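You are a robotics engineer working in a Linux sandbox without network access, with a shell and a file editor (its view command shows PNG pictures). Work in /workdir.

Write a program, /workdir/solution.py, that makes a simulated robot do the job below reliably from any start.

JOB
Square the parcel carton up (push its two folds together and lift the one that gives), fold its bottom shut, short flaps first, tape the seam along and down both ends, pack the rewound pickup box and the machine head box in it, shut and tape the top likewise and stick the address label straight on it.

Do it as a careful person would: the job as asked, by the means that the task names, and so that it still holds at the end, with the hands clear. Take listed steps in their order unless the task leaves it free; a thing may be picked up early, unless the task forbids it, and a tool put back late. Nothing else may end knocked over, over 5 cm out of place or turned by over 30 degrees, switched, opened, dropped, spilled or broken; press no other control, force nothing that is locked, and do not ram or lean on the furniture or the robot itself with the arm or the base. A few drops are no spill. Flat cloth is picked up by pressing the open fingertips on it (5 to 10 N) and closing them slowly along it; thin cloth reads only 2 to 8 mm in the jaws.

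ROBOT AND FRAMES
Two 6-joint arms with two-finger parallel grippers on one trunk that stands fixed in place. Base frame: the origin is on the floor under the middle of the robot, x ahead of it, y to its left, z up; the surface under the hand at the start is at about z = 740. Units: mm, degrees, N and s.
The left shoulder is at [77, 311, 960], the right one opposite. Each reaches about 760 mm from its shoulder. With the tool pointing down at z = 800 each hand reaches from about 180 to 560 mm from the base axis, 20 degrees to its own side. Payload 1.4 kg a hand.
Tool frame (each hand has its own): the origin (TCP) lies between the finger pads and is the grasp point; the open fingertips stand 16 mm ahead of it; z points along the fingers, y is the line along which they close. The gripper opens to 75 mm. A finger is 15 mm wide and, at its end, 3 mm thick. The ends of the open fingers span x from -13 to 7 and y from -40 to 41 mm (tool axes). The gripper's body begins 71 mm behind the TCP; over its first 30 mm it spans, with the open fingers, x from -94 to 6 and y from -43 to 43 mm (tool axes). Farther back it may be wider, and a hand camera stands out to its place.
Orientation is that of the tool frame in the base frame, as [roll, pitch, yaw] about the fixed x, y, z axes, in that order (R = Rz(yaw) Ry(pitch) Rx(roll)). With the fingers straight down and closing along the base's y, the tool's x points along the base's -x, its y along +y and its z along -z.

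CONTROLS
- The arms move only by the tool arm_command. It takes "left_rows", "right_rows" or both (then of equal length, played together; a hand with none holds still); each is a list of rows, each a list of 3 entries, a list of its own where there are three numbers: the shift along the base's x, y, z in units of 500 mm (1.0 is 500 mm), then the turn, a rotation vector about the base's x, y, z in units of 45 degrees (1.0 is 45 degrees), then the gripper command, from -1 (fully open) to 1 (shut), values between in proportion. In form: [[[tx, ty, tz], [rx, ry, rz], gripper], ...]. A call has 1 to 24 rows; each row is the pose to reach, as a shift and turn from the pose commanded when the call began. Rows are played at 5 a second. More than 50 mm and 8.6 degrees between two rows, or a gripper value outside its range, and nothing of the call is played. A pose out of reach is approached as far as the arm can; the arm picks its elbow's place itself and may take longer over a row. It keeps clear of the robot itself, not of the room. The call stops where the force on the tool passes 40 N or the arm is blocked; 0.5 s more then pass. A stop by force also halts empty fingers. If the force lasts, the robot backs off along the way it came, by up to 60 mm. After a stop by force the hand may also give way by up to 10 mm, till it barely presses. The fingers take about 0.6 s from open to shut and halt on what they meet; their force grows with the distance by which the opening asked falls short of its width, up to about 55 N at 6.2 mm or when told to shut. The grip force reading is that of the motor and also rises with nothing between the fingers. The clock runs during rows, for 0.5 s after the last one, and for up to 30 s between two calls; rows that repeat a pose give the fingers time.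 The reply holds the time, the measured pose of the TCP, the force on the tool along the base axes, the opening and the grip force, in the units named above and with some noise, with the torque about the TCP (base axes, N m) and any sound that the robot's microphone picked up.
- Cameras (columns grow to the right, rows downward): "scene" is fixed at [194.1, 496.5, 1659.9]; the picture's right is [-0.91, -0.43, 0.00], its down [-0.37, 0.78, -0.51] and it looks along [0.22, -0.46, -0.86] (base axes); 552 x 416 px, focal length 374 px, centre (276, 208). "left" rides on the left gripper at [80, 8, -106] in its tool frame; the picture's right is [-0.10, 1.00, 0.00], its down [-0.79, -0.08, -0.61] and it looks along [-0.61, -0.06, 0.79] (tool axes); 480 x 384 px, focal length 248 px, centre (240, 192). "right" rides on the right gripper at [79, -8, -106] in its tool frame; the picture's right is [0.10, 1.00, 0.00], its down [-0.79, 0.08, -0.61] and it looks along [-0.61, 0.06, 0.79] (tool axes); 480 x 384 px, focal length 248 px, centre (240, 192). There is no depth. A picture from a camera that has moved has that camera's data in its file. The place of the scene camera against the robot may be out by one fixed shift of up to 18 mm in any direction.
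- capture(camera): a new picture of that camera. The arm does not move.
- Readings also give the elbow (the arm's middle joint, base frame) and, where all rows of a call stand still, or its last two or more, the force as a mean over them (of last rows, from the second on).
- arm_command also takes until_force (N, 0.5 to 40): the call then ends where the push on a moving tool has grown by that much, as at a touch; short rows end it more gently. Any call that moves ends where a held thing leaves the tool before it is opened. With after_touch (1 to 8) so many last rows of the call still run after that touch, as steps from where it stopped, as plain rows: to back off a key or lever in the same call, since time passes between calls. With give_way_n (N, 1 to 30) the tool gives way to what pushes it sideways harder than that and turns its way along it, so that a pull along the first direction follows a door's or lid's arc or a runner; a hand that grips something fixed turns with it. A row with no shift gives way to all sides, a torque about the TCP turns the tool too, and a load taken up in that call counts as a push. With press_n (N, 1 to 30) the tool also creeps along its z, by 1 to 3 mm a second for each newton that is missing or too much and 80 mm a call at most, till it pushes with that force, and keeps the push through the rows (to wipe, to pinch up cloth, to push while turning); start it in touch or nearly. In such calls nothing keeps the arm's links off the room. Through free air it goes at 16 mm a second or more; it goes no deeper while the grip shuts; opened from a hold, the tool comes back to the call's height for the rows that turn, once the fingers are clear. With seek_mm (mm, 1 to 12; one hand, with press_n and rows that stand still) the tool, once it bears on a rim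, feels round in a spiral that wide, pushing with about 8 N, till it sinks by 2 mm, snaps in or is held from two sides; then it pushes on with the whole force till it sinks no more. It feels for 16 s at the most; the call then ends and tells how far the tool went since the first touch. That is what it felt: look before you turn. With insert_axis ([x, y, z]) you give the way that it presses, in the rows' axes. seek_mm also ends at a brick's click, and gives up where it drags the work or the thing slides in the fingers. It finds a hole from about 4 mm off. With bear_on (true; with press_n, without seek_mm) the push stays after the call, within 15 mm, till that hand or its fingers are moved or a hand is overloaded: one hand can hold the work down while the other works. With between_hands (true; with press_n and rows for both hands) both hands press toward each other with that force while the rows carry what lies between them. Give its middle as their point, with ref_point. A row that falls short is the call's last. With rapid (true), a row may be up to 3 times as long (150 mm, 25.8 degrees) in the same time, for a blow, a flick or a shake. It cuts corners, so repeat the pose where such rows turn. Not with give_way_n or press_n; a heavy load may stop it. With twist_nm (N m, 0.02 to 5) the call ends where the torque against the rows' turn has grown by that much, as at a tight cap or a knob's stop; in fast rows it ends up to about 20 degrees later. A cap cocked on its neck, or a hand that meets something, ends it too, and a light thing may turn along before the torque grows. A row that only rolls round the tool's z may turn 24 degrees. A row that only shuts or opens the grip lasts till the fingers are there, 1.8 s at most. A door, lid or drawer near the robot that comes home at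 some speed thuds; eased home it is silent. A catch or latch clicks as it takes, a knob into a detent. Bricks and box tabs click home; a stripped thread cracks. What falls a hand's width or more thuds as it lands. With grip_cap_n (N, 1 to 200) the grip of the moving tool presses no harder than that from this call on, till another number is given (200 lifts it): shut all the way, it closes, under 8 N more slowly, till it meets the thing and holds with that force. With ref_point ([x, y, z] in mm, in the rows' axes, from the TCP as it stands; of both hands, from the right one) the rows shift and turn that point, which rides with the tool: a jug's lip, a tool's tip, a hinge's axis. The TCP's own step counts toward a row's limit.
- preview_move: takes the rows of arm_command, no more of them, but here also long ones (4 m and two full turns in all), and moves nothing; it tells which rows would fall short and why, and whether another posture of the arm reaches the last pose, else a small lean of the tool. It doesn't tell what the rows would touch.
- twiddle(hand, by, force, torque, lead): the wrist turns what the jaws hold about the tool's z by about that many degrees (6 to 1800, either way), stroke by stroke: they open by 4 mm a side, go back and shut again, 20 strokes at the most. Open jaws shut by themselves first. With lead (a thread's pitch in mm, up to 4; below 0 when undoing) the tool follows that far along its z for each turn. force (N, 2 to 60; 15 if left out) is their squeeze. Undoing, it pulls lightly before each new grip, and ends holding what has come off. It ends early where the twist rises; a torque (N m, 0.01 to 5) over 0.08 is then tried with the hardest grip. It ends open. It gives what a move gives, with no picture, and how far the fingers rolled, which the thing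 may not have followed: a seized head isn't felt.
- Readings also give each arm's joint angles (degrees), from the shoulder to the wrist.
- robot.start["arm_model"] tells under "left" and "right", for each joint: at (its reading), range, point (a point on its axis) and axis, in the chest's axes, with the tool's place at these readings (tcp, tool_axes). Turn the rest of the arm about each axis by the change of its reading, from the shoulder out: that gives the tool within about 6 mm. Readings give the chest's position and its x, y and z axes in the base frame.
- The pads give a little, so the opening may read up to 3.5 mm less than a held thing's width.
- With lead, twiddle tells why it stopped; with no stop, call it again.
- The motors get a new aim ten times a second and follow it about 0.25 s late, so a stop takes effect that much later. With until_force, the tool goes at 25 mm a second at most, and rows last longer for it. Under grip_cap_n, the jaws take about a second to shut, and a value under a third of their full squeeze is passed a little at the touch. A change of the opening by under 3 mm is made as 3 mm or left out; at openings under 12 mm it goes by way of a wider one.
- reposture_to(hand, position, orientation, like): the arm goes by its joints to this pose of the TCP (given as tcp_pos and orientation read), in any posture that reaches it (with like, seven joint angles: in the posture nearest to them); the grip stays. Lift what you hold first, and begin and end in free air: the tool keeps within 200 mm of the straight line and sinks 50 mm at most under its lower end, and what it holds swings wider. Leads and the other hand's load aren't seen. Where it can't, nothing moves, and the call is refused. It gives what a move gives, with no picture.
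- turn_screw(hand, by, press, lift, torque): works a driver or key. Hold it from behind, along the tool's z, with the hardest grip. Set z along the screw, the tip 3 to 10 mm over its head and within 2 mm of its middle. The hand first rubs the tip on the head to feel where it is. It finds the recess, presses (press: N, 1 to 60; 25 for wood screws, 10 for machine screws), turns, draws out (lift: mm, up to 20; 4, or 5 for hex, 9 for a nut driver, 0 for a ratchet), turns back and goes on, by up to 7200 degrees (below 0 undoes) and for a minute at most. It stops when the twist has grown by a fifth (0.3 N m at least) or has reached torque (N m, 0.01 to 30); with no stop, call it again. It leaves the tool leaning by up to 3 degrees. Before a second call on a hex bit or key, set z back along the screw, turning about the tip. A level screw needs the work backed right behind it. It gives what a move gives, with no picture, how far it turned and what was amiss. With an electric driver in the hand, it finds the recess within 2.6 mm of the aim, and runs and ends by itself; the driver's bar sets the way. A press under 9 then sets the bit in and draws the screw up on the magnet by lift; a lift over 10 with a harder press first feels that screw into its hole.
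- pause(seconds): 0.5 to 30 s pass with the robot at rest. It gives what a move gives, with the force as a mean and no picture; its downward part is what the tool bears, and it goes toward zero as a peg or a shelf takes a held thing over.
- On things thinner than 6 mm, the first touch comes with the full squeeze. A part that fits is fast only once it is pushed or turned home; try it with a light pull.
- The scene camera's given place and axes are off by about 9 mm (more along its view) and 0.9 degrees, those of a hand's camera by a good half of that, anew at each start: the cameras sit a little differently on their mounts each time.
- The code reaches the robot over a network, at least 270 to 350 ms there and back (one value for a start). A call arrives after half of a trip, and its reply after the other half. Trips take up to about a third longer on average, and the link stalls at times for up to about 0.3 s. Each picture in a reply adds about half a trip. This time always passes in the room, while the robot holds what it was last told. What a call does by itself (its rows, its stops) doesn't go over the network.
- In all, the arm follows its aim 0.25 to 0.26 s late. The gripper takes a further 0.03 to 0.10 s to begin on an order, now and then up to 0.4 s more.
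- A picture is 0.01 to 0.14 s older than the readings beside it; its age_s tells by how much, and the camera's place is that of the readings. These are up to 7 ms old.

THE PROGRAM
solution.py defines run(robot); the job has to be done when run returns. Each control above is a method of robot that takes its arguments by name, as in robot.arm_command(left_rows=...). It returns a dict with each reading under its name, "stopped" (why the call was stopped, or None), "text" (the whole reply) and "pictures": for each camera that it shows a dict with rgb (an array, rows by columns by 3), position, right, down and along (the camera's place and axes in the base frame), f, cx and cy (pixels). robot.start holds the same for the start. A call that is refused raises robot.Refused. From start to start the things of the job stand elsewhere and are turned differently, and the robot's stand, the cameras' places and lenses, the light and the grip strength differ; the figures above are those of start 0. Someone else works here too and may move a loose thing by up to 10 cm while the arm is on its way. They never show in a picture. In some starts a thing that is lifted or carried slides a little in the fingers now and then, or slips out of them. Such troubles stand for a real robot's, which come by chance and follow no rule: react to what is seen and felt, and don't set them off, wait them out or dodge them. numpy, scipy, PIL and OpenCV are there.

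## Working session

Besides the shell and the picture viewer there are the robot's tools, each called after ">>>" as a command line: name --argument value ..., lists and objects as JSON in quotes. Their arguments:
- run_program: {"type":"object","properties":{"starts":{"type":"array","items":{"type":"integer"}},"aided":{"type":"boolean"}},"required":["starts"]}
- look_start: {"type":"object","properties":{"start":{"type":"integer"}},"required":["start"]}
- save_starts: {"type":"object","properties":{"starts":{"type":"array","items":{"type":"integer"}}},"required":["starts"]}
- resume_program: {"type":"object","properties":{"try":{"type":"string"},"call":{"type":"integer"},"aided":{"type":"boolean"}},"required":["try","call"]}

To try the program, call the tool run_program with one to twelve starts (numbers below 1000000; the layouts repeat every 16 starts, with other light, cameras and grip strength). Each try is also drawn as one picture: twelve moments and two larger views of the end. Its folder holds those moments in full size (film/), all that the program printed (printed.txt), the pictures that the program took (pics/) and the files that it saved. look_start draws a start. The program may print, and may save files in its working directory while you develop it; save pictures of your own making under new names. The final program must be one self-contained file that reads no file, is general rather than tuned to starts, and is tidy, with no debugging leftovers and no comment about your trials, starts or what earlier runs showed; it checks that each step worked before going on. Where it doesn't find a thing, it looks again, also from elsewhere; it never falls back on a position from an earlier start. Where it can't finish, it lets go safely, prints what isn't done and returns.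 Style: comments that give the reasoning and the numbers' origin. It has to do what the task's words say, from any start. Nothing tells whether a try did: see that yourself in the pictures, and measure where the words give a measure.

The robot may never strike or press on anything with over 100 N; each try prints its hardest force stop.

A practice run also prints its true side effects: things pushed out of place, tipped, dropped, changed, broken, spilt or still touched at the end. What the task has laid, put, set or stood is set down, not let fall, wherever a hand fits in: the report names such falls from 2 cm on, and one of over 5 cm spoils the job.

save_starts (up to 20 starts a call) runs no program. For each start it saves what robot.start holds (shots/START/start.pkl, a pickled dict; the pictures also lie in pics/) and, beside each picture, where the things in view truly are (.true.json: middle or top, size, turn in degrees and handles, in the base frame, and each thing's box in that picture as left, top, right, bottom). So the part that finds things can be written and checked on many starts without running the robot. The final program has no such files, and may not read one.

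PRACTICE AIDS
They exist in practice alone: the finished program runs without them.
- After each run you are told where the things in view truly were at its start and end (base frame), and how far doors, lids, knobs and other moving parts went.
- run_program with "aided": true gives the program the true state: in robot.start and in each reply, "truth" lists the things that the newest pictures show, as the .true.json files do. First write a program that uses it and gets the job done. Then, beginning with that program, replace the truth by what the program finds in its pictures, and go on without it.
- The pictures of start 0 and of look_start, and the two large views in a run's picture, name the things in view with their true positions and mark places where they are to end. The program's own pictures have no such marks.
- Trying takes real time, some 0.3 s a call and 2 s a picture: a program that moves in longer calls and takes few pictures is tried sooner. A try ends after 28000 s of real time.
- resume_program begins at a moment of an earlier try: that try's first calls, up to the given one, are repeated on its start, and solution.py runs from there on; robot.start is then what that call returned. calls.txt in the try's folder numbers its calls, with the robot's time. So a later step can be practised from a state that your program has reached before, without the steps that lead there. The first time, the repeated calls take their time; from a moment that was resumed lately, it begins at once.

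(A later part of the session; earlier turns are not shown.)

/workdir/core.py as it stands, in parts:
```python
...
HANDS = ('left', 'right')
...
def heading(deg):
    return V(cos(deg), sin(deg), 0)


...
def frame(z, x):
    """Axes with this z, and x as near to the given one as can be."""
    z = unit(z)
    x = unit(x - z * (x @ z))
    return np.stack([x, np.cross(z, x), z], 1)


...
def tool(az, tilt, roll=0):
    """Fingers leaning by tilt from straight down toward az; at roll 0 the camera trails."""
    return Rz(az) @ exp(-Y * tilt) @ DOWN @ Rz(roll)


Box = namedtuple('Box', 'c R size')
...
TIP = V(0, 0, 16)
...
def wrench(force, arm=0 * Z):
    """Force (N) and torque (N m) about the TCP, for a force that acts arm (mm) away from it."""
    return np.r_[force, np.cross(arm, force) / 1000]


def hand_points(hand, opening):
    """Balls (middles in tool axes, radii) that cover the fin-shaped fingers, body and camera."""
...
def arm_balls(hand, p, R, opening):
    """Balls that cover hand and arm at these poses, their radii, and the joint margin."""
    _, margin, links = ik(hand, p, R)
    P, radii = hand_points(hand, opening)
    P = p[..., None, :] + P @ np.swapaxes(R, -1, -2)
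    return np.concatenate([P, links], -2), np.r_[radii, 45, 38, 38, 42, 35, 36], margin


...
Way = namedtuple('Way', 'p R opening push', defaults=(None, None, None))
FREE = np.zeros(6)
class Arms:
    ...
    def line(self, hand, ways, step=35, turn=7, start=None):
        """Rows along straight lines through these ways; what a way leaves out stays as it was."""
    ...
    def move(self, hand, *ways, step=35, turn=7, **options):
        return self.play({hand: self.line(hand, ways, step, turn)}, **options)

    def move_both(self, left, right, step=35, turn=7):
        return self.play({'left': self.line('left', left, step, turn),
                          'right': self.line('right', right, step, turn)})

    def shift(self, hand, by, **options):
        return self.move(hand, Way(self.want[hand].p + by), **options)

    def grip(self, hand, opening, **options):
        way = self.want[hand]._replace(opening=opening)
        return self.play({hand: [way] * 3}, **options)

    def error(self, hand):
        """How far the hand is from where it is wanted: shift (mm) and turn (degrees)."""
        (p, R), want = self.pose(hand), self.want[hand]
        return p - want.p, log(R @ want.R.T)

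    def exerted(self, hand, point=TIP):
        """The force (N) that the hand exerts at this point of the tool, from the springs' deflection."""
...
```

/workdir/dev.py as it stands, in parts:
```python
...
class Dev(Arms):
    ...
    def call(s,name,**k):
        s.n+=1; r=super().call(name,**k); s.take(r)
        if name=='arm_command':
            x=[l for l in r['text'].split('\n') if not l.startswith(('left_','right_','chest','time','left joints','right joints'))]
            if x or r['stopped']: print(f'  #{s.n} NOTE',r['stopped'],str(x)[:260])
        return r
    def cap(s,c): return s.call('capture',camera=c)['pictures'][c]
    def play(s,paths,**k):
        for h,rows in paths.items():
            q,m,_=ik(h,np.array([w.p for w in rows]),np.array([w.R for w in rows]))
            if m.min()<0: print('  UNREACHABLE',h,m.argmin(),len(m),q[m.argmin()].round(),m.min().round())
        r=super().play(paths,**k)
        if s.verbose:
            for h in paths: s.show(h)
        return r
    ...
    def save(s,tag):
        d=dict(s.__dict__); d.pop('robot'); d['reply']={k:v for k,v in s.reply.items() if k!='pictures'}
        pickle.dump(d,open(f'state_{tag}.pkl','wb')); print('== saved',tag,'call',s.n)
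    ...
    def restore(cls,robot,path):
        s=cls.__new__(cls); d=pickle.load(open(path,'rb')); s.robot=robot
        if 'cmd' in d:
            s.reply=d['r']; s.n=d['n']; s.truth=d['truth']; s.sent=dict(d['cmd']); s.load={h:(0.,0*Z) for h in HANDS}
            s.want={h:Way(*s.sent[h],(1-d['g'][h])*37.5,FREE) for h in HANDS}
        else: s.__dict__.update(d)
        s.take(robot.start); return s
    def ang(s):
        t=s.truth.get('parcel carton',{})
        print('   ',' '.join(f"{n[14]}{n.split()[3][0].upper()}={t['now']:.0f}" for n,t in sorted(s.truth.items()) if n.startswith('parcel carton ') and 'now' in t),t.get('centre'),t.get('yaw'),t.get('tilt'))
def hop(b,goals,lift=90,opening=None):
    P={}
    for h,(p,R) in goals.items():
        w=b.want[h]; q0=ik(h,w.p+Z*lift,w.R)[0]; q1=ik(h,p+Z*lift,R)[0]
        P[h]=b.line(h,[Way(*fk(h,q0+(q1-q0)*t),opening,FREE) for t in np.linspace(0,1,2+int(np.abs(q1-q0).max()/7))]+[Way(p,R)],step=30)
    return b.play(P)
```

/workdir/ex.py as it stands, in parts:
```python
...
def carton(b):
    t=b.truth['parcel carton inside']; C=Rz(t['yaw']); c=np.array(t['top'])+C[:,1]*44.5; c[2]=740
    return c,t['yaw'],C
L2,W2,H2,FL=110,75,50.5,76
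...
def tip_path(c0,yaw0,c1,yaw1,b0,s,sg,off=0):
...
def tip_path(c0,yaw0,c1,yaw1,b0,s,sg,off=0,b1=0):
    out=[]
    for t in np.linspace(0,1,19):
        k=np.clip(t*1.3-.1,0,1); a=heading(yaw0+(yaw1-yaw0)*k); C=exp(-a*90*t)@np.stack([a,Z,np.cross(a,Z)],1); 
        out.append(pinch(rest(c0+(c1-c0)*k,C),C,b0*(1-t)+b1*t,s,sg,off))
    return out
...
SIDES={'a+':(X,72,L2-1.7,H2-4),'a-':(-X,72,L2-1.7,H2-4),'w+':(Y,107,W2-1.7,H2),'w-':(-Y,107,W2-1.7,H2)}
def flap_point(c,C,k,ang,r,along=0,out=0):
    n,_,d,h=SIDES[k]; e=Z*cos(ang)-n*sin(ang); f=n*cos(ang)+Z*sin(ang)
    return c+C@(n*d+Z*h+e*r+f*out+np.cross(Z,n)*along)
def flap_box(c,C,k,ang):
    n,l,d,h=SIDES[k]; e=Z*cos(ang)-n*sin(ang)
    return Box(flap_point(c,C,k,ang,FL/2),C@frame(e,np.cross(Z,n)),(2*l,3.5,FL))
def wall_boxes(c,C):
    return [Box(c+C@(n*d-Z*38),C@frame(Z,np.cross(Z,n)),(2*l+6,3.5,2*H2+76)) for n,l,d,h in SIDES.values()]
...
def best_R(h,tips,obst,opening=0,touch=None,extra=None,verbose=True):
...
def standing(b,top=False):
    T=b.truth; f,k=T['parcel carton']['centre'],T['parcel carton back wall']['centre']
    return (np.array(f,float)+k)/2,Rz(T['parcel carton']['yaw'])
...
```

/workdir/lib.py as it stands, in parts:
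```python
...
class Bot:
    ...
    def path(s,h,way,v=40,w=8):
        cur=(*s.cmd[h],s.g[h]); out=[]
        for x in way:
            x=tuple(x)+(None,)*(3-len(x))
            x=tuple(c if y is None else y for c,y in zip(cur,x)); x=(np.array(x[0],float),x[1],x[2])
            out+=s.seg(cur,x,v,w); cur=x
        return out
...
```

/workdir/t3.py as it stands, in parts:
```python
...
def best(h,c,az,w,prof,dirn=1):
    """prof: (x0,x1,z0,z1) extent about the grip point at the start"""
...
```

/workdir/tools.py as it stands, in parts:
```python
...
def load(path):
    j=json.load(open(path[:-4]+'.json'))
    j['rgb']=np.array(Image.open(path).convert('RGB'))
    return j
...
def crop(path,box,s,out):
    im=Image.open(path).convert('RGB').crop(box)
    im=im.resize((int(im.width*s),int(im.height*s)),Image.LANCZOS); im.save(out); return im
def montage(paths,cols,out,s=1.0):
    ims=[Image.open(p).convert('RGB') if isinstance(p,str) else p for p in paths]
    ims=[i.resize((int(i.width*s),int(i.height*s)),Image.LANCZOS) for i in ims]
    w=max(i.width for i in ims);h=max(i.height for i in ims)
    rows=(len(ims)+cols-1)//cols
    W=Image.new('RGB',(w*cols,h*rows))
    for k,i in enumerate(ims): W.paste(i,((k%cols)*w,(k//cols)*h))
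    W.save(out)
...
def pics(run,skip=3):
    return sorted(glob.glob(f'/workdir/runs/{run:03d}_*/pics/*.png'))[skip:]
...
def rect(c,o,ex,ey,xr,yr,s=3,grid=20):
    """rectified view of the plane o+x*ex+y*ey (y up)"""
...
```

>>> resume_program --try "028_start3" --call 95 --aided true

```text
start 3: the program ran to its end; ended at 207 s after 21 calls; force stops 0; side effects: none; picture: runs/029_start3/film.png
truly, at the start (base frame, mm): parcel carton middle [375.0, -42.0, 742.0], turned -99.0 degrees; rewound pickup box middle [441.0, 300.0, 772.0], turned 10.0 degrees; parcel carton inside top [331.0, -35.0, 818.0], turned -99.0 degrees; machine head box middle [458.0, 211.0, 769.0], turned 10.0 degrees; address label middle [602.0, 283.0, 827.0], turned -80.0 degrees; parcel carton front bottom flap middle [288.0, -28.0, 742.0], turned to 0.0 degrees (shut 90.0, open 0.0); parcel carton left bottom flap middle [297.0, 6.0, 748.0], turned to 0.0 degrees (shut 90.0, open 0.0); parcel carton left wall middle [381.0, -7.0, 748.0], turned to 2.0 degrees (shut 90.0, open 0.0); parcel carton back bottom flap middle [264.0, -176.0, 751.0], turned to 0.0 degrees (shut 90.0, open 0.0); parcel carton back wall middle [352.0, -190.0, 751.0], turned to 178.0 degrees (shut 90.0, open 0.0); parcel carton front top flap middle [463.0, -56.0, 742.0], turned to 0.0 degrees (shut 90.0, open 0.0); parcel carton left top flap middle [465.0, -20.0, 748.0], turned to 0.0 degrees (shut 90.0, open 0.0); parcel carton back top flap middle [439.0, -204.0, 751.0], turned to 0.0 degrees (shut 90.0, open 0.0); olive work board middle [536.0, 271.0, 746.0], turned -80.0 degrees; label feeder middle [628.0, 288.0, 789.0], turned -80.0 degrees; red tape gun middle [434.0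, -450.0, 769.0], turned -22.0 degrees
truly, at the end (base frame, mm): parcel carton middle [291.0, -110.0, 866.0], turned -90.0 degrees; rewound pickup box middle [441.0, 300.0, 772.0], turned 10.0 degrees; parcel carton inside top [368.0, -110.0, 911.0], turned -90.0 degrees; machine head box middle [458.0, 211.0, 769.0], turned 10.0 degrees; address label middle [602.0, 283.0, 827.0], turned -80.0 degrees; parcel carton left bottom flap middle [366.0, -25.0, 946.0], turned to 31.8 degrees (shut 90.0, open 0.0); parcel carton left wall middle [368.0, -5.0, 866.0], turned to 84.5 degrees (shut 90.0, open 0.0); parcel carton front bottom flap middle [290.0, -110.0, 955.0], turned to -1.5 degrees (shut 90.0, open 0.0); parcel carton back bottom flap middle [445.0, -124.0, 955.0], turned to -1.8 degrees (shut 90.0, open 0.0); parcel carton left top flap middle [368.0, -5.0, 782.0], turned to 0.0 degrees (shut 90.0, open 0.0); parcel carton back wall middle [444.0, -124.0, 866.0], turned to 95.5 degrees (shut 90.0, open 0.0); parcel carton right bottom flap middle [369.0, -215.0, 949.0], turned to 21.5 degrees (shut 90.0, open 0.0); olive work board middle [536.0, 271.0, 746.0], turned -80.0 degrees; parcel carton right wall middle [367.0, -229.0, 866.0], turned to 84.5 degrees (shut 90.0, open 0.0); parcel carton back top flap middle [444.0, -124.0, 778.0], turned to 0.8 degrees (shut 90.0, open 0.0); parcel carton front top flap middle [291.0, -110.0, 778.0], turned to 0.3 degrees (shut 90.0, open 0.0)
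truly, parts that move: parcel carton front bottom flap turns from 90 (shut) to 0 (open) degrees: 0 at the start, -2.5 to 0.7 on the way, -1.5 at the end; parcel carton left bottom flap turns from 90 (shut) to 0 (open) degrees: 0 at the start, -0.8 to 61.9 on the way, 31.8 at the end; parcel carton left wall turns from 90 (shut) to 0 (open) degrees: 2 at the start, 2 to 86.1 on the way, 84.5 at the end; parcel carton back bottom flap turns from 90 (shut) to 0 (open) degrees: 0 at the start, -5.8 to 1.5 on the way, -1.8 at the end; parcel carton back wall turns from 90 (shut) to 0 (open) degrees: 178 at the start, 93.9 to 178 on the way, 95.5 at the end; parcel carton front top flap turns from 90 (shut) to 0 (open) degrees: 0 at the start, -3.5 to 1.3 on the way, 0.3 at the end; parcel carton left top flap turns from 90 (shut) to 0 (open) degrees: 0 at the start, 0 to 0 on the way, 0 at the end; parcel carton back top flap turns from 90 (shut) to 0 (open) degrees: 0 at the start, 0 to 4.9 on the way, 0.8 at the end
#96 t174 r [ 372. -264. 1014.] e [-0.   1.4 -4.3] [0.2 0.2 0.1] F [-0.7  0.1  2.2] op 0.0 m 12.0
#97 t177 r [ 375. -246.  964.] e [ 3.3 -5.4  8.8] [-0.3 -2.  -0.2] F [ 0.3  0.3 -3.7] op 0.0 m 26.0
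    bB=-2 bT=1 bW=98 fB=1 fT=-0 lB=1 lT=0 lW=82 rB=34 rT=-0 rW=82 [294.0, -139.0, 866.0] -88.0 90
#99 t180 r [ 375. -208.  942.] e [ 5.1 -6.9  9.8] [-0.6 -2.2 -0.3] F [ 0.1  0.7 -3.9] op 0.0 m 31.0
    bB=-3 bT=1 bW=97 fB=1 fT=-0 lB=1 lT=0 lW=83 rB=39 rT=-0 rW=83 [298.0, -89.0, 866.0] -89.0 90
#101 t183 r [ 384. -208.  924.] e [13.2  2.1 23.7] [ 0.7 -4.8 -0.6] F [  2.2  -0.9 -11.2] op 0.0 m 38.0
    bB=-4 bT=4 bW=97 fB=1 fT=-4 lB=1 lT=0 lW=83 rB=44 rT=-0 rW=83 [306.0, -77.0, 866.0] -89.0 90
#103 t185 r [ 371. -213.  969.] e [ 0.5 -2.8 -4.4] [-0.6 -0.1 -0.2] F [-1.2  0.9  2.7] op 0.0 m 22.0
    bB=-2 bT=1 bW=98 fB=1 fT=0 lB=1 lT=0 lW=82 rB=22 rT=-0 rW=82 [299.0, -61.0, 866.0] -90.0 90
#105 t187 r [ 374. -211. 1021.] e [ 3.3  0.  -1.9] [-0.4 -0.6  0. ] F [-1.   0.5  1.3] op 0.0 m 10.0
== saved s1 call 105
#107 t194 r [ 373.   58. 1016.] e [ 0.2 -1.3 -2.2] [-0.5 -0.1  0.2] F [-0.2  0.   0.5] op 0.0 m 6.0
#108 t197 r [378.  50. 987.] e [ 5.1 22.4 31.6] [ 6.3 -3.5  1.5] F [ 0.9 -0.7 -5.7] op 0.0 m 10.0
    bB=-2 bT=3 bW=98 fB=1 fT=-0 lB=7 lT=0 lW=82 rB=22 rT=-0 rW=82 [301.0, -60.0, 866.0] -90.0 90
#110 t200 r [377.  -7. 953.] e [ 4.2 13.6 20.7] [ 4.3 -2.   1. ] F [ 1.  -0.2 -4.9] op 0.0 m 15.0
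    bB=-2 bT=1 bW=95 fB=-2 fT=0 lB=56 lT=0 lW=85 rB=22 rT=-0 rW=85 [303.0, -70.0, 866.0] -92.0 90
#112 t203 r [389.   9. 934.] e [16.3 20.1 33.1] [ 6.  -5.1  0.7] F [ 0.2  0.3 -6.8] op 0.0 m 14.0
    bB=-2 bT=1 bW=94 fB=-2 fT=0 lB=62 lT=0 lW=86 rB=22 rT=-0 rW=86 [303.0, -75.0, 866.0] -92.0 90
#114 t205 r [371.  -9. 966.] e [-1.4  2.2 -6.7] [0.1 0.6 0.2] F [-0.4 -1.8  2.6] op 0.0 m 14.0
    bB=-2 bT=1 bW=96 fB=-2 fT=0 lB=32 lT=0 lW=84 rB=22 rT=-0 rW=84 [291.0, -110.0, 866.0] -90.0 90
#116 t207 r [ 371.  -10. 1016.] e [-1.9  1.4 -7.2] [-0.1  0.4  0.2] F [-0.5 -1.5  2.5] op 0.0 m 14.0
== saved s2 call 116
```

```bash
cd /workdir; python -c "
from tools import *
f=pics(29,0)
montage([crop(p,(230,110,490,330),1.45,'v/b.png') for p in f],4,'v/a.png',1)"
```

```text
(no output)
```

View /workdir/v/a.png

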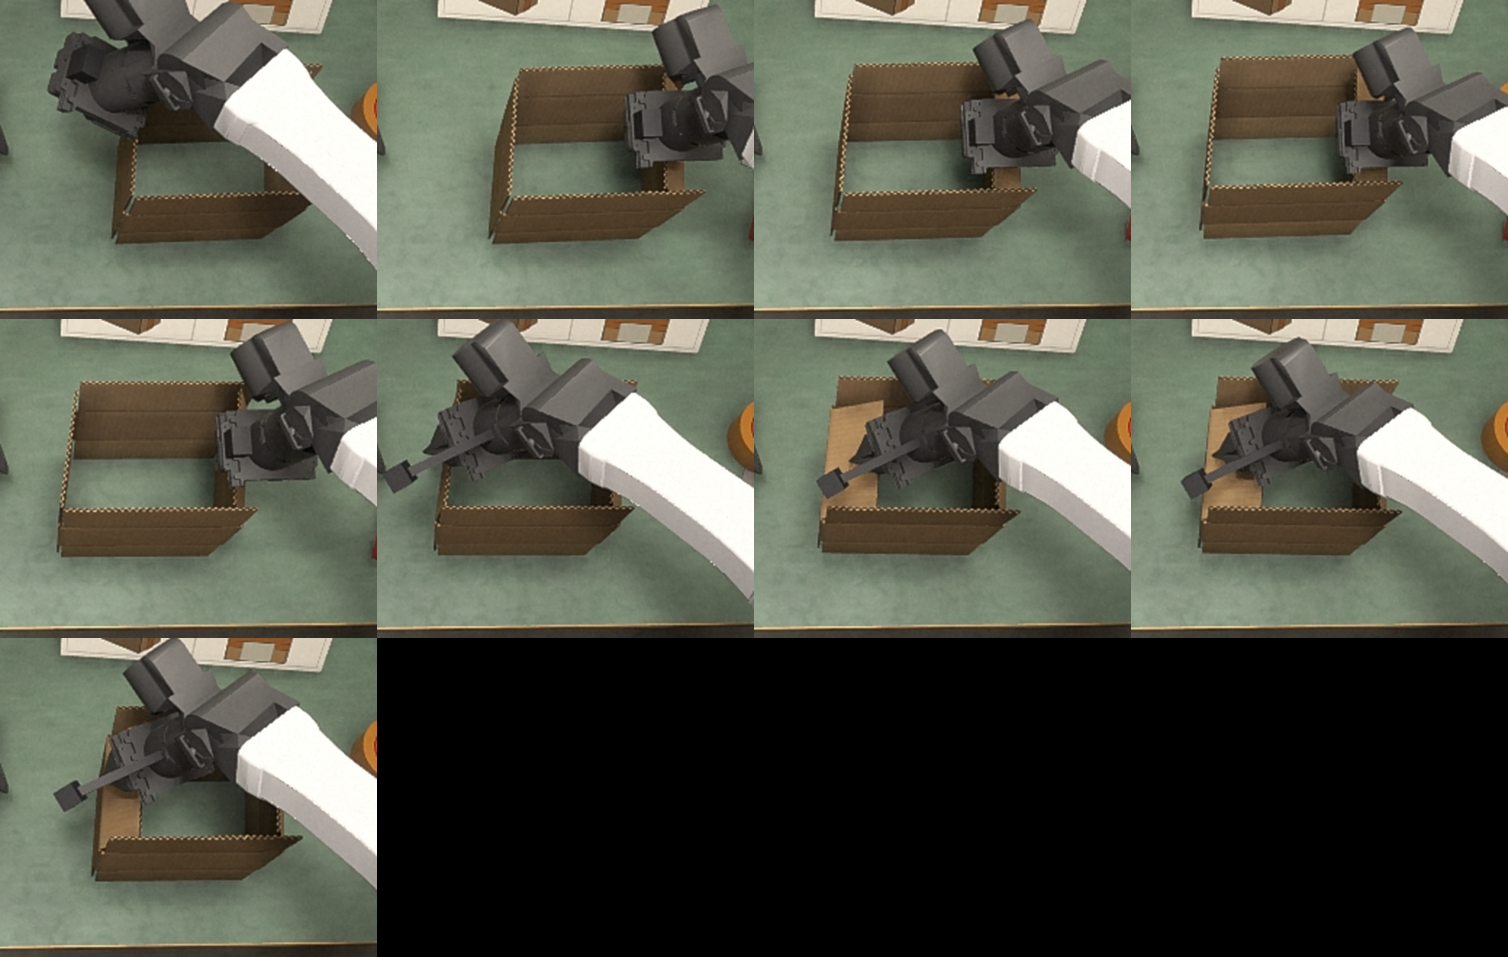

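```bash
cd /workdir
cat >> ex.py <<'E'
def fold2(b,c,C,S,jobs,end,steps=(1,4,7),hold=False):
    A=np.r_[-22,np.linspace(0,end,9)]; r=np.interp(A,[60,120],[62,52]); P={}; 
    for h,(k,along) in jobs.items():
        tips=[flap_point(c,C,k,a,rr,along,3) for a,rr in zip(A,r)]
        ks=[j for j,_ in jobs.values()]; side=Box(c+C[:,0]*(300 if h=='left' else -300),C,(600,900,900))
        obst=[[flap_box(c,C,j,max(a,0) if j in ks else v) for j,v in S.items() if j!=k]+wall_boxes(c,C)+[side] for a in A]
        R=best_R(h,tips,obst,touch=[flap_box(c,C,k,max(a,0)) for a in A]); P[h]=[(t-R@TIP,R) for t in tips]
    if b is None: return
    hop(b,{h:(P[h][0][0]+Z*10,P[h][0][1]) for h in P},lift=35,opening=0)
    for i in steps:
        b.move_both(*[[Way(*x) for x in P[h][i:i+3]] for h in HANDS],step=8); b.cap('scene'); b.ang()
    if hold: return
    b.move_both(*[[Way(P[h][-1][0]-P[h][-1][1][:,2]*30+Z*50),Way(P[h][-1][0]-P[h][-1][1][:,2]*70+Z*70)] for h in HANDS],step=15); b.cap('scene'); b.ang()
E
cat > solution.py <<'E'
import sys; sys.path.insert(0,'/workdir')
from ex import *
def run(robot):
    b=Dev.restore(robot,'/workdir/runs/025_start3/state_pinch.pkl'); b.verbose=False
    w=b.want['right']; a=heading(-103); th0=70
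    def arc(t,N=2,dz=0): return Way(w.p+a*150*(cos(t)-cos(th0))+Z*(150*(sin(t)-sin(th0))+dz),w.R,0,wrench(-Z*N))
    b.move('right',*[arc(t) for t in np.linspace(70,130,12)],step=10); b.cap('scene'); b.ang()
    b.move('right',*[arc(t,0) for t in np.linspace(130,92,6)],step=10); b.cap('scene'); b.ang()
    c,yaw,C=carton(b); p0,R0=b.want['right'][:2]
    P=tip_path(c,yaw,V(345,-150,0),-90,30,-15,-1); d=p0-P[0][0]; d[2]=0
    P=[(p+d*(1-i/18)+Z*min(12*i,30),R) for i,(p,R) in enumerate(P)]
    b.move('right',*[Way(*x) for x in P[1:]],step=15); b.cap('scene'); b.ang()
    b.shift('right',V(20,0,-27),step=8); b.cap('scene'); b.ang()
    b.grip('right',50); b.shift('right',V(-5,0,50)); b.cap('scene'); b.ang()
    b.move('right',Way(V(380,-260,1050),tool(20,30,-60),0)); b.cap('scene'); b.save('free'); b.verbose=True
    c,C=standing(b); S=dict.fromkeys(SIDES,0)
    fold2(b,c,C,S,{'left':('a-',0),'right':('a+',0)},125); b.save('short')
E
python - <<'E'
import sys; sys.path.insert(0,'/workdir')
from ex import *
for c,y in[(V(371,-144,866),-91),(V(470,-150,866),-90),(V(370,-250,866),-90),(V(470,-150,866),-70),(V(370,-250,866),-70)]:
    S=dict.fromkeys(SIDES,0); print(c,y)
    fold2(None,c,Rz(y),S,{'left':('a-',0),'right':('a+',0)},125); S['a+']=S['a-']=90
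    fold2(None,c,Rz(y),S,{'left':('w-',-25),'right':('w+',-25)},92)
E
```

```text
[ 371. -144.  866.] -91
left R (-90, 30, 0) margin 22.0 clear 9.0
right R (60, 30, 15) margin 26.0 clear 6.0
left R (-60, 30, -75) margin 40.0 clear 23.0
right R (60, 30, 75) margin 28.0 clear 21.0
[ 470. -150.  866.] -90
left R (-60, 50, -30) margin 42.0 clear 2.0
right R (60, 30, 15) margin 21.0 clear 6.0
left R (-45, 40, -75) margin 36.0 clear 24.0
right R (45, 40, 30) margin 23.0 clear 15.0
[ 370. -250.  866.] -90
left R (-90, 50, -90) margin 27.0 clear 4.0
right R (60, 30, 15) margin 14.0 clear 6.0
left R (-45, 40, -75) margin 25.0 clear 24.0
right R (60, 30, 90) margin 20.0 clear 21.0
[ 470. -150.  866.] -70
left R (-30, 40, -60) margin 42.0 clear 6.0
right R (60, 40, 150) margin 27.0 clear -0.0
left R (-45, 40, -60) margin 30.0 clear 23.0
right R (75, 50, 120) margin 7.0 clear 8.0
[ 370. -250.  866.] -70
left R (-30, 40, -60) margin 31.0 clear 6.0
right R (60, 70, 135) margin 8.0 clear -2.0
left R (-45, 40, -75) margin 22.0 clear 20.0
right R (75, 70, 90) margin 14.0 clear 0.0
```

>>> resume_program --try "025_start3" --call 55 --aided true

```text
start 3: the program ran to its end; ended at 142 s after 22 calls; force stops 0; side effects: none; picture: runs/030_start3/film.png
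truly, at the start (base frame, mm): parcel carton middle [375.0, -42.0, 742.0], turned -99.0 degrees; rewound pickup box middle [441.0, 300.0, 772.0], turned 10.0 degrees; parcel carton inside top [331.0, -35.0, 818.0], turned -99.0 degrees; machine head box middle [458.0, 211.0, 769.0], turned 10.0 degrees; address label middle [602.0, 283.0, 827.0], turned -80.0 degrees; parcel carton front bottom flap middle [288.0, -28.0, 742.0], turned to 0.0 degrees (shut 90.0, open 0.0); parcel carton left bottom flap middle [297.0, 6.0, 748.0], turned to 0.0 degrees (shut 90.0, open 0.0); parcel carton left wall middle [381.0, -7.0, 748.0], turned to 2.0 degrees (shut 90.0, open 0.0); parcel carton back bottom flap middle [264.0, -176.0, 751.0], turned to 0.0 degrees (shut 90.0, open 0.0); parcel carton back wall middle [352.0, -190.0, 751.0], turned to 178.0 degrees (shut 90.0, open 0.0); parcel carton front top flap middle [463.0, -56.0, 742.0], turned to 0.0 degrees (shut 90.0, open 0.0); parcel carton left top flap middle [465.0, -20.0, 748.0], turned to 0.0 degrees (shut 90.0, open 0.0); parcel carton back top flap middle [439.0, -204.0, 751.0], turned to 0.0 degrees (shut 90.0, open 0.0); olive work board middle [536.0, 271.0, 746.0], turned -80.0 degrees; label feeder middle [628.0, 288.0, 789.0], turned -80.0 degrees; red tape gun middle [434.0, -450.0, 769.0], turned -22.0 degrees
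truly, at the end (base frame, mm): parcel carton middle [305.0, -211.0, 866.0], turned -83.0 degrees; rewound pickup box middle [441.0, 300.0, 772.0], turned 10.0 degrees; parcel carton inside top [382.0, -202.0, 911.0], turned -83.0 degrees; machine head box middle [458.0, 211.0, 769.0], turned 10.0 degrees; address label middle [602.0, 283.0, 827.0], turned -80.0 degrees; parcel carton left bottom flap middle [369.0, -102.0, 951.0], turned to 11.0 degrees (shut 90.0, open 0.0); parcel carton right bottom flap middle [394.0, -287.0, 937.0], turned to 51.7 degrees (shut 90.0, open 0.0); parcel carton front bottom flap middle [305.0, -212.0, 955.0], turned to -1.3 degrees (shut 90.0, open 0.0); parcel carton back bottom flap middle [462.0, -200.0, 955.0], turned to -4.9 degrees (shut 90.0, open 0.0); parcel carton left wall middle [368.0, -95.0, 866.0], turned to 86.6 degrees (shut 90.0, open 0.0); parcel carton right wall middle [396.0, -317.0, 866.0], turned to 86.6 degrees (shut 90.0, open 0.0); parcel carton back wall middle [459.0, -201.0, 866.0], turned to 93.4 degrees (shut 90.0, open 0.0); parcel carton left top flap middle [368.0, -96.0, 782.0], turned to 0.7 degrees (shut 90.0, open 0.0); parcel carton right top flap middle [396.0, -317.0, 782.0], turned to -0.3 degrees (shut 90.0, open 0.0); parcel carton front top flap middle [307.0, -211.0, 778.0], turned to 1.8 degrees (shut 90.0, open 0.0); parcel carton back top flap middle [459.0, -201.0, 778.0], turned to -0.2 degrees (shut 90.0, open 0.0)
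truly, parts that move: parcel carton front bottom flap turns from 90 (shut) to 0 (open) degrees: 0 at the start, -4.3 to 0.7 on the way, -1.3 at the end; parcel carton left bottom flap turns from 90 (shut) to 0 (open) degrees: 0 at the start, -0.3 to 25.9 on the way, 11 at the end; parcel carton left wall turns from 90 (shut) to 0 (open) degrees: 2 at the start, 2 to 131.2 on the way, 86.6 at the end; parcel carton back bottom flap turns from 90 (shut) to 0 (open) degrees: 0 at the start, -23.4 to 4.3 on the way, -4.9 at the end; parcel carton back wall turns from 90 (shut) to 0 (open) degrees: 178 at the start, 48.8 to 178 on the way, 93.4 at the end; parcel carton front top flap turns from 90 (shut) to 0 (open) degrees: 0 at the start, -0.5 to 3.4 on the way, 1.8 at the end; parcel carton left top flap turns from 90 (shut) to 0 (open) degrees: 0 at the start, 0 to 0.7 on the way, 0.7 at the end; parcel carton back top flap turns from 90 (shut) to 0 (open) degrees: 0 at the start, -0.2 to 2.2 on the way, -0.2 at the end
    bB=-23 bT=0 bW=49 fB=1 fT=3 lB=-0 lT=1 lW=131 rB=0 rT=-0 rW=131 [378.0, -93.0, 746.0] -103.0 4
    bB=-23 bT=0 bW=85 fB=1 fT=3 lB=-0 lT=1 lW=95 rB=0 rT=-0 rW=95 [375.0, -92.0, 745.0] -102.0 4
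    bB=-6 bT=0 bW=94 fB=1 fT=3 lB=-0 lT=1 lW=86 rB=0 rT=-0 rW=86 [301.0, -147.0, 862.0] -91.0 77
    bB=4 bT=0 bW=93 fB=1 fT=3 lB=-0 lT=1 lW=87 rB=0 rT=-0 rW=87 [316.0, -148.0, 865.0] -91.0 86
  UNREACHABLE right 1 2 [ 22.  31.  52.  91.  14. -67.] -3.0
    bB=-1 bT=0 bW=95 fB=1 fT=3 lB=-0 lT=1 lW=85 rB=0 rT=-0 rW=85 [311.0, -150.0, 866.0] -88.0 90
== saved free call 68
left R (-75, 30, 15) margin 25.0 clear 8.0
right R (60, 30, 15) margin 25.0 clear 6.0
#69 t129 l [381. -12. 989.] e [ 0.1  0.  -3.6] [0.2 0.5 0.2] F [-0.2  0.4  1.1] op 0.0 m 33.0
#69 t129 r [ 388. -296.  994.] e [-0.7 -0.4  0.8] [ 0.  -0.1  0.2] F [ 0.2  0.1 -0.5] op 0.0 m 22.0
#70 t132 l [386. -49. 980.] e [ 2.4 18.4 -0.6] [ 2.7 -0.2  1.7] F [-0.3 -2.9 -1.3] op 0.0 m 26.0
#70 t132 r [ 392. -254.  982.] e [  5.5 -14.1   1.6] [-2.9 -1.3 -1.1] F [-0.   3.2 -1.5] op 0.0 m 31.0
    bB=-1 bT=2 bW=96 fB=1 fT=1 lB=17 lT=1 lW=84 rB=20 rT=-0 rW=84 [314.0, -148.0, 866.0] -88.0 90
#72 t135 l [394. -55. 951.] e [10.1 40.4  9.9] [ 6.6 -1.5  4. ] F [ 0.1 -8.  -5.9] op 0.0 m 27.0
#72 t135 r [ 397. -225.  959.] e [ 11.1 -12.6  17.7] [-1.9 -4.  -1.5] F [ 1.8  4.7 -8.7] op 0.0 m 42.0
    bB=-16 bT=2 bW=104 fB=-4 fT=-0 lB=26 lT=1 lW=76 rB=53 rT=-0 rW=76 [301.0, -150.0, 866.0] -80.0 90
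#74 t138 l [401. -77. 930.] e [16.9  5.1 31.1] [-1.1 -4.6  2. ] F [ 0.5 -4.7 -8.3] op 0.0 m 41.0
#74 t138 r [ 399. -227.  906.] e [13.1 -2.5  7.3] [-0.2 -3.4 -0.3] F [-1.1  0.8 -2. ] op 0.0 m 50.0
    bB=-5 bT=1 bW=93 fB=-1 fT=0 lB=18 lT=1 lW=87 rB=94 rT=-0 rW=87 [311.0, -209.0, 866.0] -81.0 90
#76 t141 l [ 375.  -50. 1027.] e [ 0.4 -1.7 -2.5] [ 0.3 -0.1  0.2] F [-0.4  0.3  0.8] op 0.0 m 20.0
#76 t141 r [ 371. -258. 1026.] e [ 2.  -2.4 -3.9] [-0.2  0.2  0.1] F [-0.6 -0.2  1.9] op 0.0 m 18.0
    bB=-5 bT=-0 bW=93 fB=-1 fT=2 lB=11 lT=1 lW=87 rB=52 rT=-0 rW=87 [305.0, -211.0, 866.0] -83.0 90
== saved short call 77
```

```bash
cd /workdir; cat >> ex.py <<'E'
def track(b,P,cap=10,gain=.9,look=1):
    n=len(next(iter(P.values()))); F={h:b.want[h].push[:3] for h in P}
    for i in range(n):
        b.play({h:b.line(h,[Way(*P[h][i],None,wrench(F[h],P[h][i][1]@TIP))],step=10) for h in P})
        for h in P:
            f=F[h]+gain*(b.exerted(h)-F[h]); F[h]=f*min(1,cap/np.linalg.norm(f))
        if look and (i%look==look-1 or i==n-1):
            b.cap('scene'); print(i,*[f"{h[0]} e{b.error(h)[0]} F{b.exerted(h)}" for h in P],end=''); b.ang()
def arcs(c,C,S,jobs,A,R=None):
    r=np.interp(A,[60,120],[62,55]); P={}
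    for h,(k,along) in jobs.items():
        tips=[flap_point(c,C,k,a,rr,along,3) for a,rr in zip(A,r)]
        ks=[j for j,_ in jobs.values()]; side=Box(c+C[:,0]*(300 if h=='left' else -300),C,(600,900,900))
        obst=[[flap_box(c,C,j,max(a,0) if j in ks else v) for j,v in S.items() if j!=k]+wall_boxes(c,C)+[side]*(len(jobs)>1) for a in A]
        Rh=best_R(h,tips[::2],obst[::2],touch=[flap_box(c,C,k,max(a,0)) for a in A[::2]]) if R is None else R[h]; P[h]=[(t-Rh@TIP,Rh) for t in tips]
    return P
E
cat > solution.py <<'E'
import sys; sys.path.insert(0,'/workdir')
from ex import *
def run(robot):
    b=Dev.restore(robot,'/workdir/runs/030_start3/state_free.pkl'); b.verbose=False
    c,C=standing(b); S=dict.fromkeys(SIDES,0)
    A=np.r_[-22,np.arange(0,121,10)]
    P=arcs(c,C,S,{'left':('a-',0),'right':('a+',0)},A)
    hop(b,{h:(P[h][0][0]+Z*10,P[h][0][1]) for h in P},lift=35,opening=0)
    track(b,P,look=2); b.save('down')
    def rel():
        b.move_both(*[[Way(P[h][-1][0]-P[h][-1][1][:,2]*30+Z*40,push=FREE),Way(P[h][-1][0]-P[h][-1][1][:,2]*60+Z*50)] for h in HANDS],step=15); b.cap('scene'); b.ang()
    rel()
    track(b,{h:P[h][-6:] for h in P},look=6); b.call('pause',seconds=20); b.cap('scene'); b.ang()
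    rel(); b.save('short')
E
sed -i "s/t.get('centre'),t.get('yaw'),t.get('tilt'))/[int(x) for x in t.get('centre',[])],t.get('yaw'),t.get('tilt'))/; s/if n.startswith('parcel carton ') and 'now' in t)/if n.startswith('parcel carton ') and 'now' in t and not n.endswith(('back wall','right wall')) and abs(t['now'])>2.5)/" dev.py
```

```text
(no output)
```

>>> resume_program --try "030_start3" --call 68 --aided true

```text
start 3: the program ran to its end; ended at 186 s after 35 calls; force stops 0; side effects: parcel right bottom is still touched; parcel front bottom is still touched; picture: runs/031_start3/film.png
truly, at the start (base frame, mm): parcel carton middle [375.0, -42.0, 742.0], turned -99.0 degrees; rewound pickup box middle [441.0, 300.0, 772.0], turned 10.0 degrees; parcel carton inside top [331.0, -35.0, 818.0], turned -99.0 degrees; machine head box middle [458.0, 211.0, 769.0], turned 10.0 degrees; address label middle [602.0, 283.0, 827.0], turned -80.0 degrees; parcel carton front bottom flap middle [288.0, -28.0, 742.0], turned to 0.0 degrees (shut 90.0, open 0.0); parcel carton left bottom flap middle [297.0, 6.0, 748.0], turned to 0.0 degrees (shut 90.0, open 0.0); parcel carton left wall middle [381.0, -7.0, 748.0], turned to 2.0 degrees (shut 90.0, open 0.0); parcel carton back bottom flap middle [264.0, -176.0, 751.0], turned to 0.0 degrees (shut 90.0, open 0.0); parcel carton back wall middle [352.0, -190.0, 751.0], turned to 178.0 degrees (shut 90.0, open 0.0); parcel carton front top flap middle [463.0, -56.0, 742.0], turned to 0.0 degrees (shut 90.0, open 0.0); parcel carton left top flap middle [465.0, -20.0, 748.0], turned to 0.0 degrees (shut 90.0, open 0.0); parcel carton back top flap middle [439.0, -204.0, 751.0], turned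 to 0.0 degrees (shut 90.0, open 0.0); olive work board middle [536.0, 271.0, 746.0], turned -80.0 degrees; label feeder middle [628.0, 288.0, 789.0], turned -80.0 degrees; red tape gun middle [434.0, -450.0, 769.0], turned -22.0 degrees
truly, at the end (base frame, mm): parcel carton middle [312.0, -169.0, 874.0], turned -55.0 degrees; rewound pickup box middle [441.0, 300.0, 772.0], turned 10.0 degrees; parcel carton inside top [377.0, -123.0, 914.0], turned -55.0 degrees; machine head box middle [458.0, 211.0, 769.0], turned 10.0 degrees; address label middle [602.0, 283.0, 827.0], turned -80.0 degrees; parcel carton left bottom flap middle [329.0, -79.0, 954.0], turned to 2.1 degrees (shut 90.0, open 0.0); parcel carton right bottom flap middle [454.0, -257.0, 957.0], turned to 6.7 degrees (shut 90.0, open 0.0); parcel carton front bottom flap middle [315.0, -165.0, 963.0], turned to -1.4 degrees (shut 90.0, open 0.0); parcel carton left wall middle [325.0, -81.0, 869.0], turned to 50.5 degrees (shut 90.0, open 0.0); parcel carton back bottom flap middle [470.0, -173.0, 956.0], turned to -4.6 degrees (shut 90.0, open 0.0); parcel carton right wall middle [450.0, -266.0, 873.0], turned to 50.5 degrees (shut 90.0, open 0.0); parcel carton back wall middle [464.0, -179.0, 868.0], turned to 129.5 degrees (shut 90.0, open 0.0); parcel carton left top flap middle [322.0, -85.0, 784.0], turned to -0.3 degrees (shut 90.0, open 0.0); parcel carton right top flap middle [447.0, -270.0, 788.0], turned to -0.3 degrees (shut 90.0, open 0.0); parcel carton front top flap middle [308.0, -173.0, 785.0], turned to -0.2 degrees (shut 90.0, open 0.0); parcel carton back top flap middle [460.0, -183.0, 779.0], turned to -0.4 degrees (shut 90.0, open 0.0)
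truly, parts that move: parcel carton front bottom flap turns from 90 (shut) to 0 (open) degrees: 0 at the start, -12.1 to 0.7 on the way, -1.4 at the end; parcel carton left bottom flap turns from 90 (shut) to 0 (open) degrees: 0 at the start, -0.3 to 11.4 on the way, 2.1 at the end; parcel carton left wall turns from 90 (shut) to 0 (open) degrees: 2 at the start, 2 to 131.2 on the way, 50.5 at the end; parcel carton back bottom flap turns from 90 (shut) to 0 (open) degrees: 0 at the start, -23.4 to 4.3 on the way, -4.6 at the end; parcel carton back wall turns from 90 (shut) to 0 (open) degrees: 178 at the start, 48.8 to 178 on the way, 129.5 at the end; parcel carton front top flap turns from 90 (shut) to 0 (open) degrees: 0 at the start, -11.5 to 3.4 on the way, -0.2 at the end; parcel carton left top flap turns from 90 (shut) to 0 (open) degrees: 0 at the start, -0.4 to 0.7 on the way, -0.3 at the end; parcel carton back top flap turns from 90 (shut) to 0 (open) degrees: 0 at the start, -5 to 0.1 on the way, -0.4 at the end
left R (-90, 40, 0) margin 32.0 clear 17.0
right R (75, 40, 15) margin 16.0 clear 13.0
1 l e[1.  1.1 1.6] F[ 0.2 -0.3 -0.1] r e[ 1.5 -1.8 -2.6] F[-0.2 -0.1  0.7]    lW=85 [311, -149, 866] -88.0 90
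3 l e[ 1.9 11.6 -3. ] F[-0.3 -3.8 -1. ] r e[ 2.5 -7.5 -0.2] F[-0.2  2.8 -0.4]    lB=11 lW=84 rB=15 [312, -149, 866] -88.0 90
5 l e[-3.8 -4.5  4.2] F[-0.1 -2.1 -1.5] r e[-0.2  5.4  0.3] F[-0.3  1.   0.9]    bB=-6 lB=5 lW=38 rB=10 [310, -141, 866] -48.0 90
7 l e[-2.6 -2.   7.5] F[ 1.  -2.9 -4.6] r e[ 6.7 -0.9  7.4] F[ 0.   1.8 -3.8]    bB=-6 fB=-3 lB=5 lW=29 rB=9 [319, -136, 866] -46.0 90
9 l e[-4.4  1.2  1. ] F[ 2.  -3.9 -6.7] r e[12.1 -0.7 11.6] F[ -0.6   3.4 -10. ]    bB=-12 fB=-6 fT=-6 lB=8 lW=22 rB=7 [326, -125, 866] -47.0 90
11 l e[-4.  -1.6 10.2] F[  3.7  -6.3 -11. ] r e[14.8  3.8 16.7] F[  0.2   3.7 -15. ]    bB=-14 fB=-9 fT=-10 lB=10 lW=18 rB=8 [329, -119, 866] -47.0 89
13 l e[ -0.5 -10.8  22.1] F[  4.   -5.7 -12.7] r e[11.3  5.4 13.6] F[ -0.3   2.  -14.1]    bB=-16 bT=-5 fB=-12 fT=-7 lB=10 lW=18 rB=7 [328, -121, 866] -47.0 90
== saved down call 90
    bB=-5 lW=52 rB=7 [314, -168, 867] -54.0 90
5 l e[  1.6 -12.9  21.6] F[  3.9  -5.3 -12.1] r e[15.3 -6.2 -0.6] F[-1.8  1.9 -8. ]    bB=-16 bT=-3 fB=-9 fT=-3 lB=10 lW=18 rB=7 [331, -123, 866] -48.0 90
    bB=-16 bT=-3 fB=-9 lB=10 lW=18 rB=7 [330, -124, 866] -48.0 90
    bB=-5 lW=50 rB=7 [312, -170, 873] -54.0 93
== saved short call 103
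```

```bash
cd /workdir
cat >> ex.py <<'E'
def pinch_flap(h,c,C,k,ang=0,along=0,depth=20,skews=range(-60,61,15)):
    B=flap_box(c,C,k,ang); p=flap_point(c,C,k,ang,FL-depth,along); best=None
    for s in skews:
        for sg in(1,-1):
            z=-B.R[:,2]*cos(s)+B.R[:,0]*sin(s); R=frame(z,sg*np.cross(B.R[:,1],z))
            Q,r,m=arm_balls(h,np.array([p,p+Z*50]),np.array([R,R]),0)
            d=(Q[0]-p)@B.R[:,2]-r-depth; d=d[np.r_[hand_points(h,0)[0][:,2]<-45,[True]*6]].min()
            sc=min(m.min(),d+10)
            if best is None or sc>best[0]: best=(sc,s,sg,R)
    print(h,'pinch',best[:3]); return p,best[3]
def hand_boxes(h,p,R):
    return [Box(p+R@V(-44,0,-110),R,(100,86,110)),Box(p+R@V(-20,0,-25),R,(60,30,80)),Box(p+R@V(55,0,-108),R,(90,36,36)),Box(p+R@V(-44,0,-200),R,(90,90,120))]
E
cat > solution.py <<'E'
import sys; sys.path.insert(0,'/workdir')
from ex import *
def run(robot):
    b=Dev.restore(robot,'/workdir/runs/030_start3/state_free.pkl'); b.verbose=False
    c,C=standing(b); S=dict.fromkeys(SIDES,0); f=np.array(b.truth['parcel carton']['centre'])+C[:,1]*73.3
    p,R=pinch_flap('left',f,C,'w-',0,-50)
    hop(b,{'left':(p+Z*50,R)},lift=10,opening=40); b.move('left',Way(p),step=15); b.grip('left',0); b.move('left',Way(push=wrench(-4*Z))); b.cap('scene'); b.ang(); b.save('held')
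    c,C=standing(b)
    A=np.r_[-22,np.arange(0,151,10)]
    P=arcs(c,C,S,{'right':('a+',-10)},A)
    hop(b,{h:(P[h][0][0]+Z*10,P[h][0][1]) for h in P},lift=35,opening=0)
    track(b,P,look=2,cap=8); b.save('down'); h='right'
    def rel():
        p=P[h][-1][0]; b.move(h,Way(p+Z*45-C[:,0]*25,push=FREE),Way(p+Z*95+C[:,0]*10),step=15); b.cap('scene'); b.ang()
    rel()
    track(b,{h:P[h][-8:] for h in P},look=8,cap=8); b.call('pause',seconds=25); b.cap('scene'); b.ang()
    rel(); b.call('pause',seconds=10); b.cap('scene'); b.ang(); b.save('short')
E
```

```text
(no output)
```

>>> resume_program --try "030_start3" --call 68 --aided true

```text
start 3: the program crashed; ended at 129 s after 3 calls; force stops 0; side effects: none; picture: runs/032_start3/film.png
truly, at the start (base frame, mm): parcel carton middle [375.0, -42.0, 742.0], turned -99.0 degrees; rewound pickup box middle [441.0, 300.0, 772.0], turned 10.0 degrees; parcel carton inside top [331.0, -35.0, 818.0], turned -99.0 degrees; machine head box middle [458.0, 211.0, 769.0], turned 10.0 degrees; address label middle [602.0, 283.0, 827.0], turned -80.0 degrees; parcel carton front bottom flap middle [288.0, -28.0, 742.0], turned to 0.0 degrees (shut 90.0, open 0.0); parcel carton left bottom flap middle [297.0, 6.0, 748.0], turned to 0.0 degrees (shut 90.0, open 0.0); parcel carton left wall middle [381.0, -7.0, 748.0], turned to 2.0 degrees (shut 90.0, open 0.0); parcel carton back bottom flap middle [264.0, -176.0, 751.0], turned to 0.0 degrees (shut 90.0, open 0.0); parcel carton back wall middle [352.0, -190.0, 751.0], turned to 178.0 degrees (shut 90.0, open 0.0); parcel carton front top flap middle [463.0, -56.0, 742.0], turned to 0.0 degrees (shut 90.0, open 0.0); parcel carton left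 top flap middle [465.0, -20.0, 748.0], turned to 0.0 degrees (shut 90.0, open 0.0); parcel carton back top flap middle [439.0, -204.0, 751.0], turned to 0.0 degrees (shut 90.0, open 0.0); olive work board middle [536.0, 271.0, 746.0], turned -80.0 degrees; label feeder middle [628.0, 288.0, 789.0], turned -80.0 degrees; red tape gun middle [434.0, -450.0, 769.0], turned -22.0 degrees
truly, at the end (base frame, mm): parcel carton middle [285.0, -190.0, 866.0], turned -77.0 degrees; rewound pickup box middle [441.0, 300.0, 772.0], turned 10.0 degrees; parcel carton inside top [360.0, -172.0, 911.0], turned -77.0 degrees; machine head box middle [458.0, 211.0, 769.0], turned 10.0 degrees; address label middle [602.0, 283.0, 827.0], turned -80.0 degrees; parcel carton left bottom flap middle [336.0, -71.0, 951.0], turned to -1.4 degrees (shut 90.0, open 0.0); parcel carton front bottom flap middle [285.0, -190.0, 955.0], turned to 0.7 degrees (shut 90.0, open 0.0); parcel carton left wall middle [336.0, -72.0, 866.0], turned to 82.8 degrees (shut 90.0, open 0.0); parcel carton right bottom flap middle [387.0, -290.0, 951.0], turned to 0.4 degrees (shut 90.0, open 0.0); parcel carton back bottom flap middle [439.0, -173.0, 955.0], turned to -1.5 degrees (shut 90.0, open 0.0); parcel carton back wall middle [438.0, -173.0, 866.0], turned to 97.2 degrees (shut 90.0, open 0.0); parcel carton left top flap middle [336.0, -73.0, 782.0], turned to 0.7 degrees (shut 90.0, open 0.0); parcel carton right wall middle [387.0, -290.0, 866.0], turned to 82.8 degrees (shut 90.0, open 0.0); parcel carton front top flap middle [285.0, -190.0, 778.0], turned to 0.7 degrees (shut 90.0, open 0.0); parcel carton back top flap middle [437.0, -173.0, 778.0], turned to 1.1 degrees (shut 90.0,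 open 0.0); parcel carton right top flap middle [387.0, -290.0, 782.0], turned to -0.3 degrees (shut 90.0, open 0.0)
truly, parts that move: parcel carton front bottom flap turns from 90 (shut) to 0 (open) degrees: 0 at the start, 0 to 0.7 on the way, 0.7 at the end; parcel carton left bottom flap turns from 90 (shut) to 0 (open) degrees: 0 at the start, -2 to 1.5 on the way, -1.4 at the end; parcel carton left wall turns from 90 (shut) to 0 (open) degrees: 2 at the start, 2 to 84.8 on the way, 82.8 at the end; parcel carton back bottom flap turns from 90 (shut) to 0 (open) degrees: 0 at the start, -1.5 to 0 on the way, -1.5 at the end; parcel carton back wall turns from 90 (shut) to 0 (open) degrees: 178 at the start, 95.2 to 178 on the way, 97.2 at the end; parcel carton front top flap turns from 90 (shut) to 0 (open) degrees: 0 at the start, 0 to 1 on the way, 0.7 at the end; parcel carton left top flap turns from 90 (shut) to 0 (open) degrees: 0 at the start, 0 to 0.7 on the way, 0.7 at the end; parcel carton back top flap turns from 90 (shut) to 0 (open) degrees: 0 at the start, 0 to 1.1 on the way, 1.1 at the end
left pinch (np.float64(17.297498749832926), 30, 1)
Traceback (most recent call last):
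  File "solution.py", line 7, in run
    hop(b,{'left':(p+Z*50,R)},lift=10,opening=40); b.move('left',Way(p),step=15); b.grip('left',0); b.move('left',Way(push=wrench(-4*Z))); b.cap('scene'); b.ang(); b.save('held')
                                                                                                                  ~~~^^^^^^^^^^^^^^^^^^^
TypeError: Way.__new__() missing 1 required positional argument: 'p'
```

```bash
cd /workdir; python - <<'E'
from tools import *
ims=[]
for k in(12,4):
    c=load(f'shots/{k}/pics/000_scene.png')
    ims.append(rect(c,(0,0,893),(0,-1,0),(1,0,0),(-550,550),(-200,300),s=1.3,grid=50))
montage(ims,1,'v/a.png',1)
E
```

```text
(no output)
```

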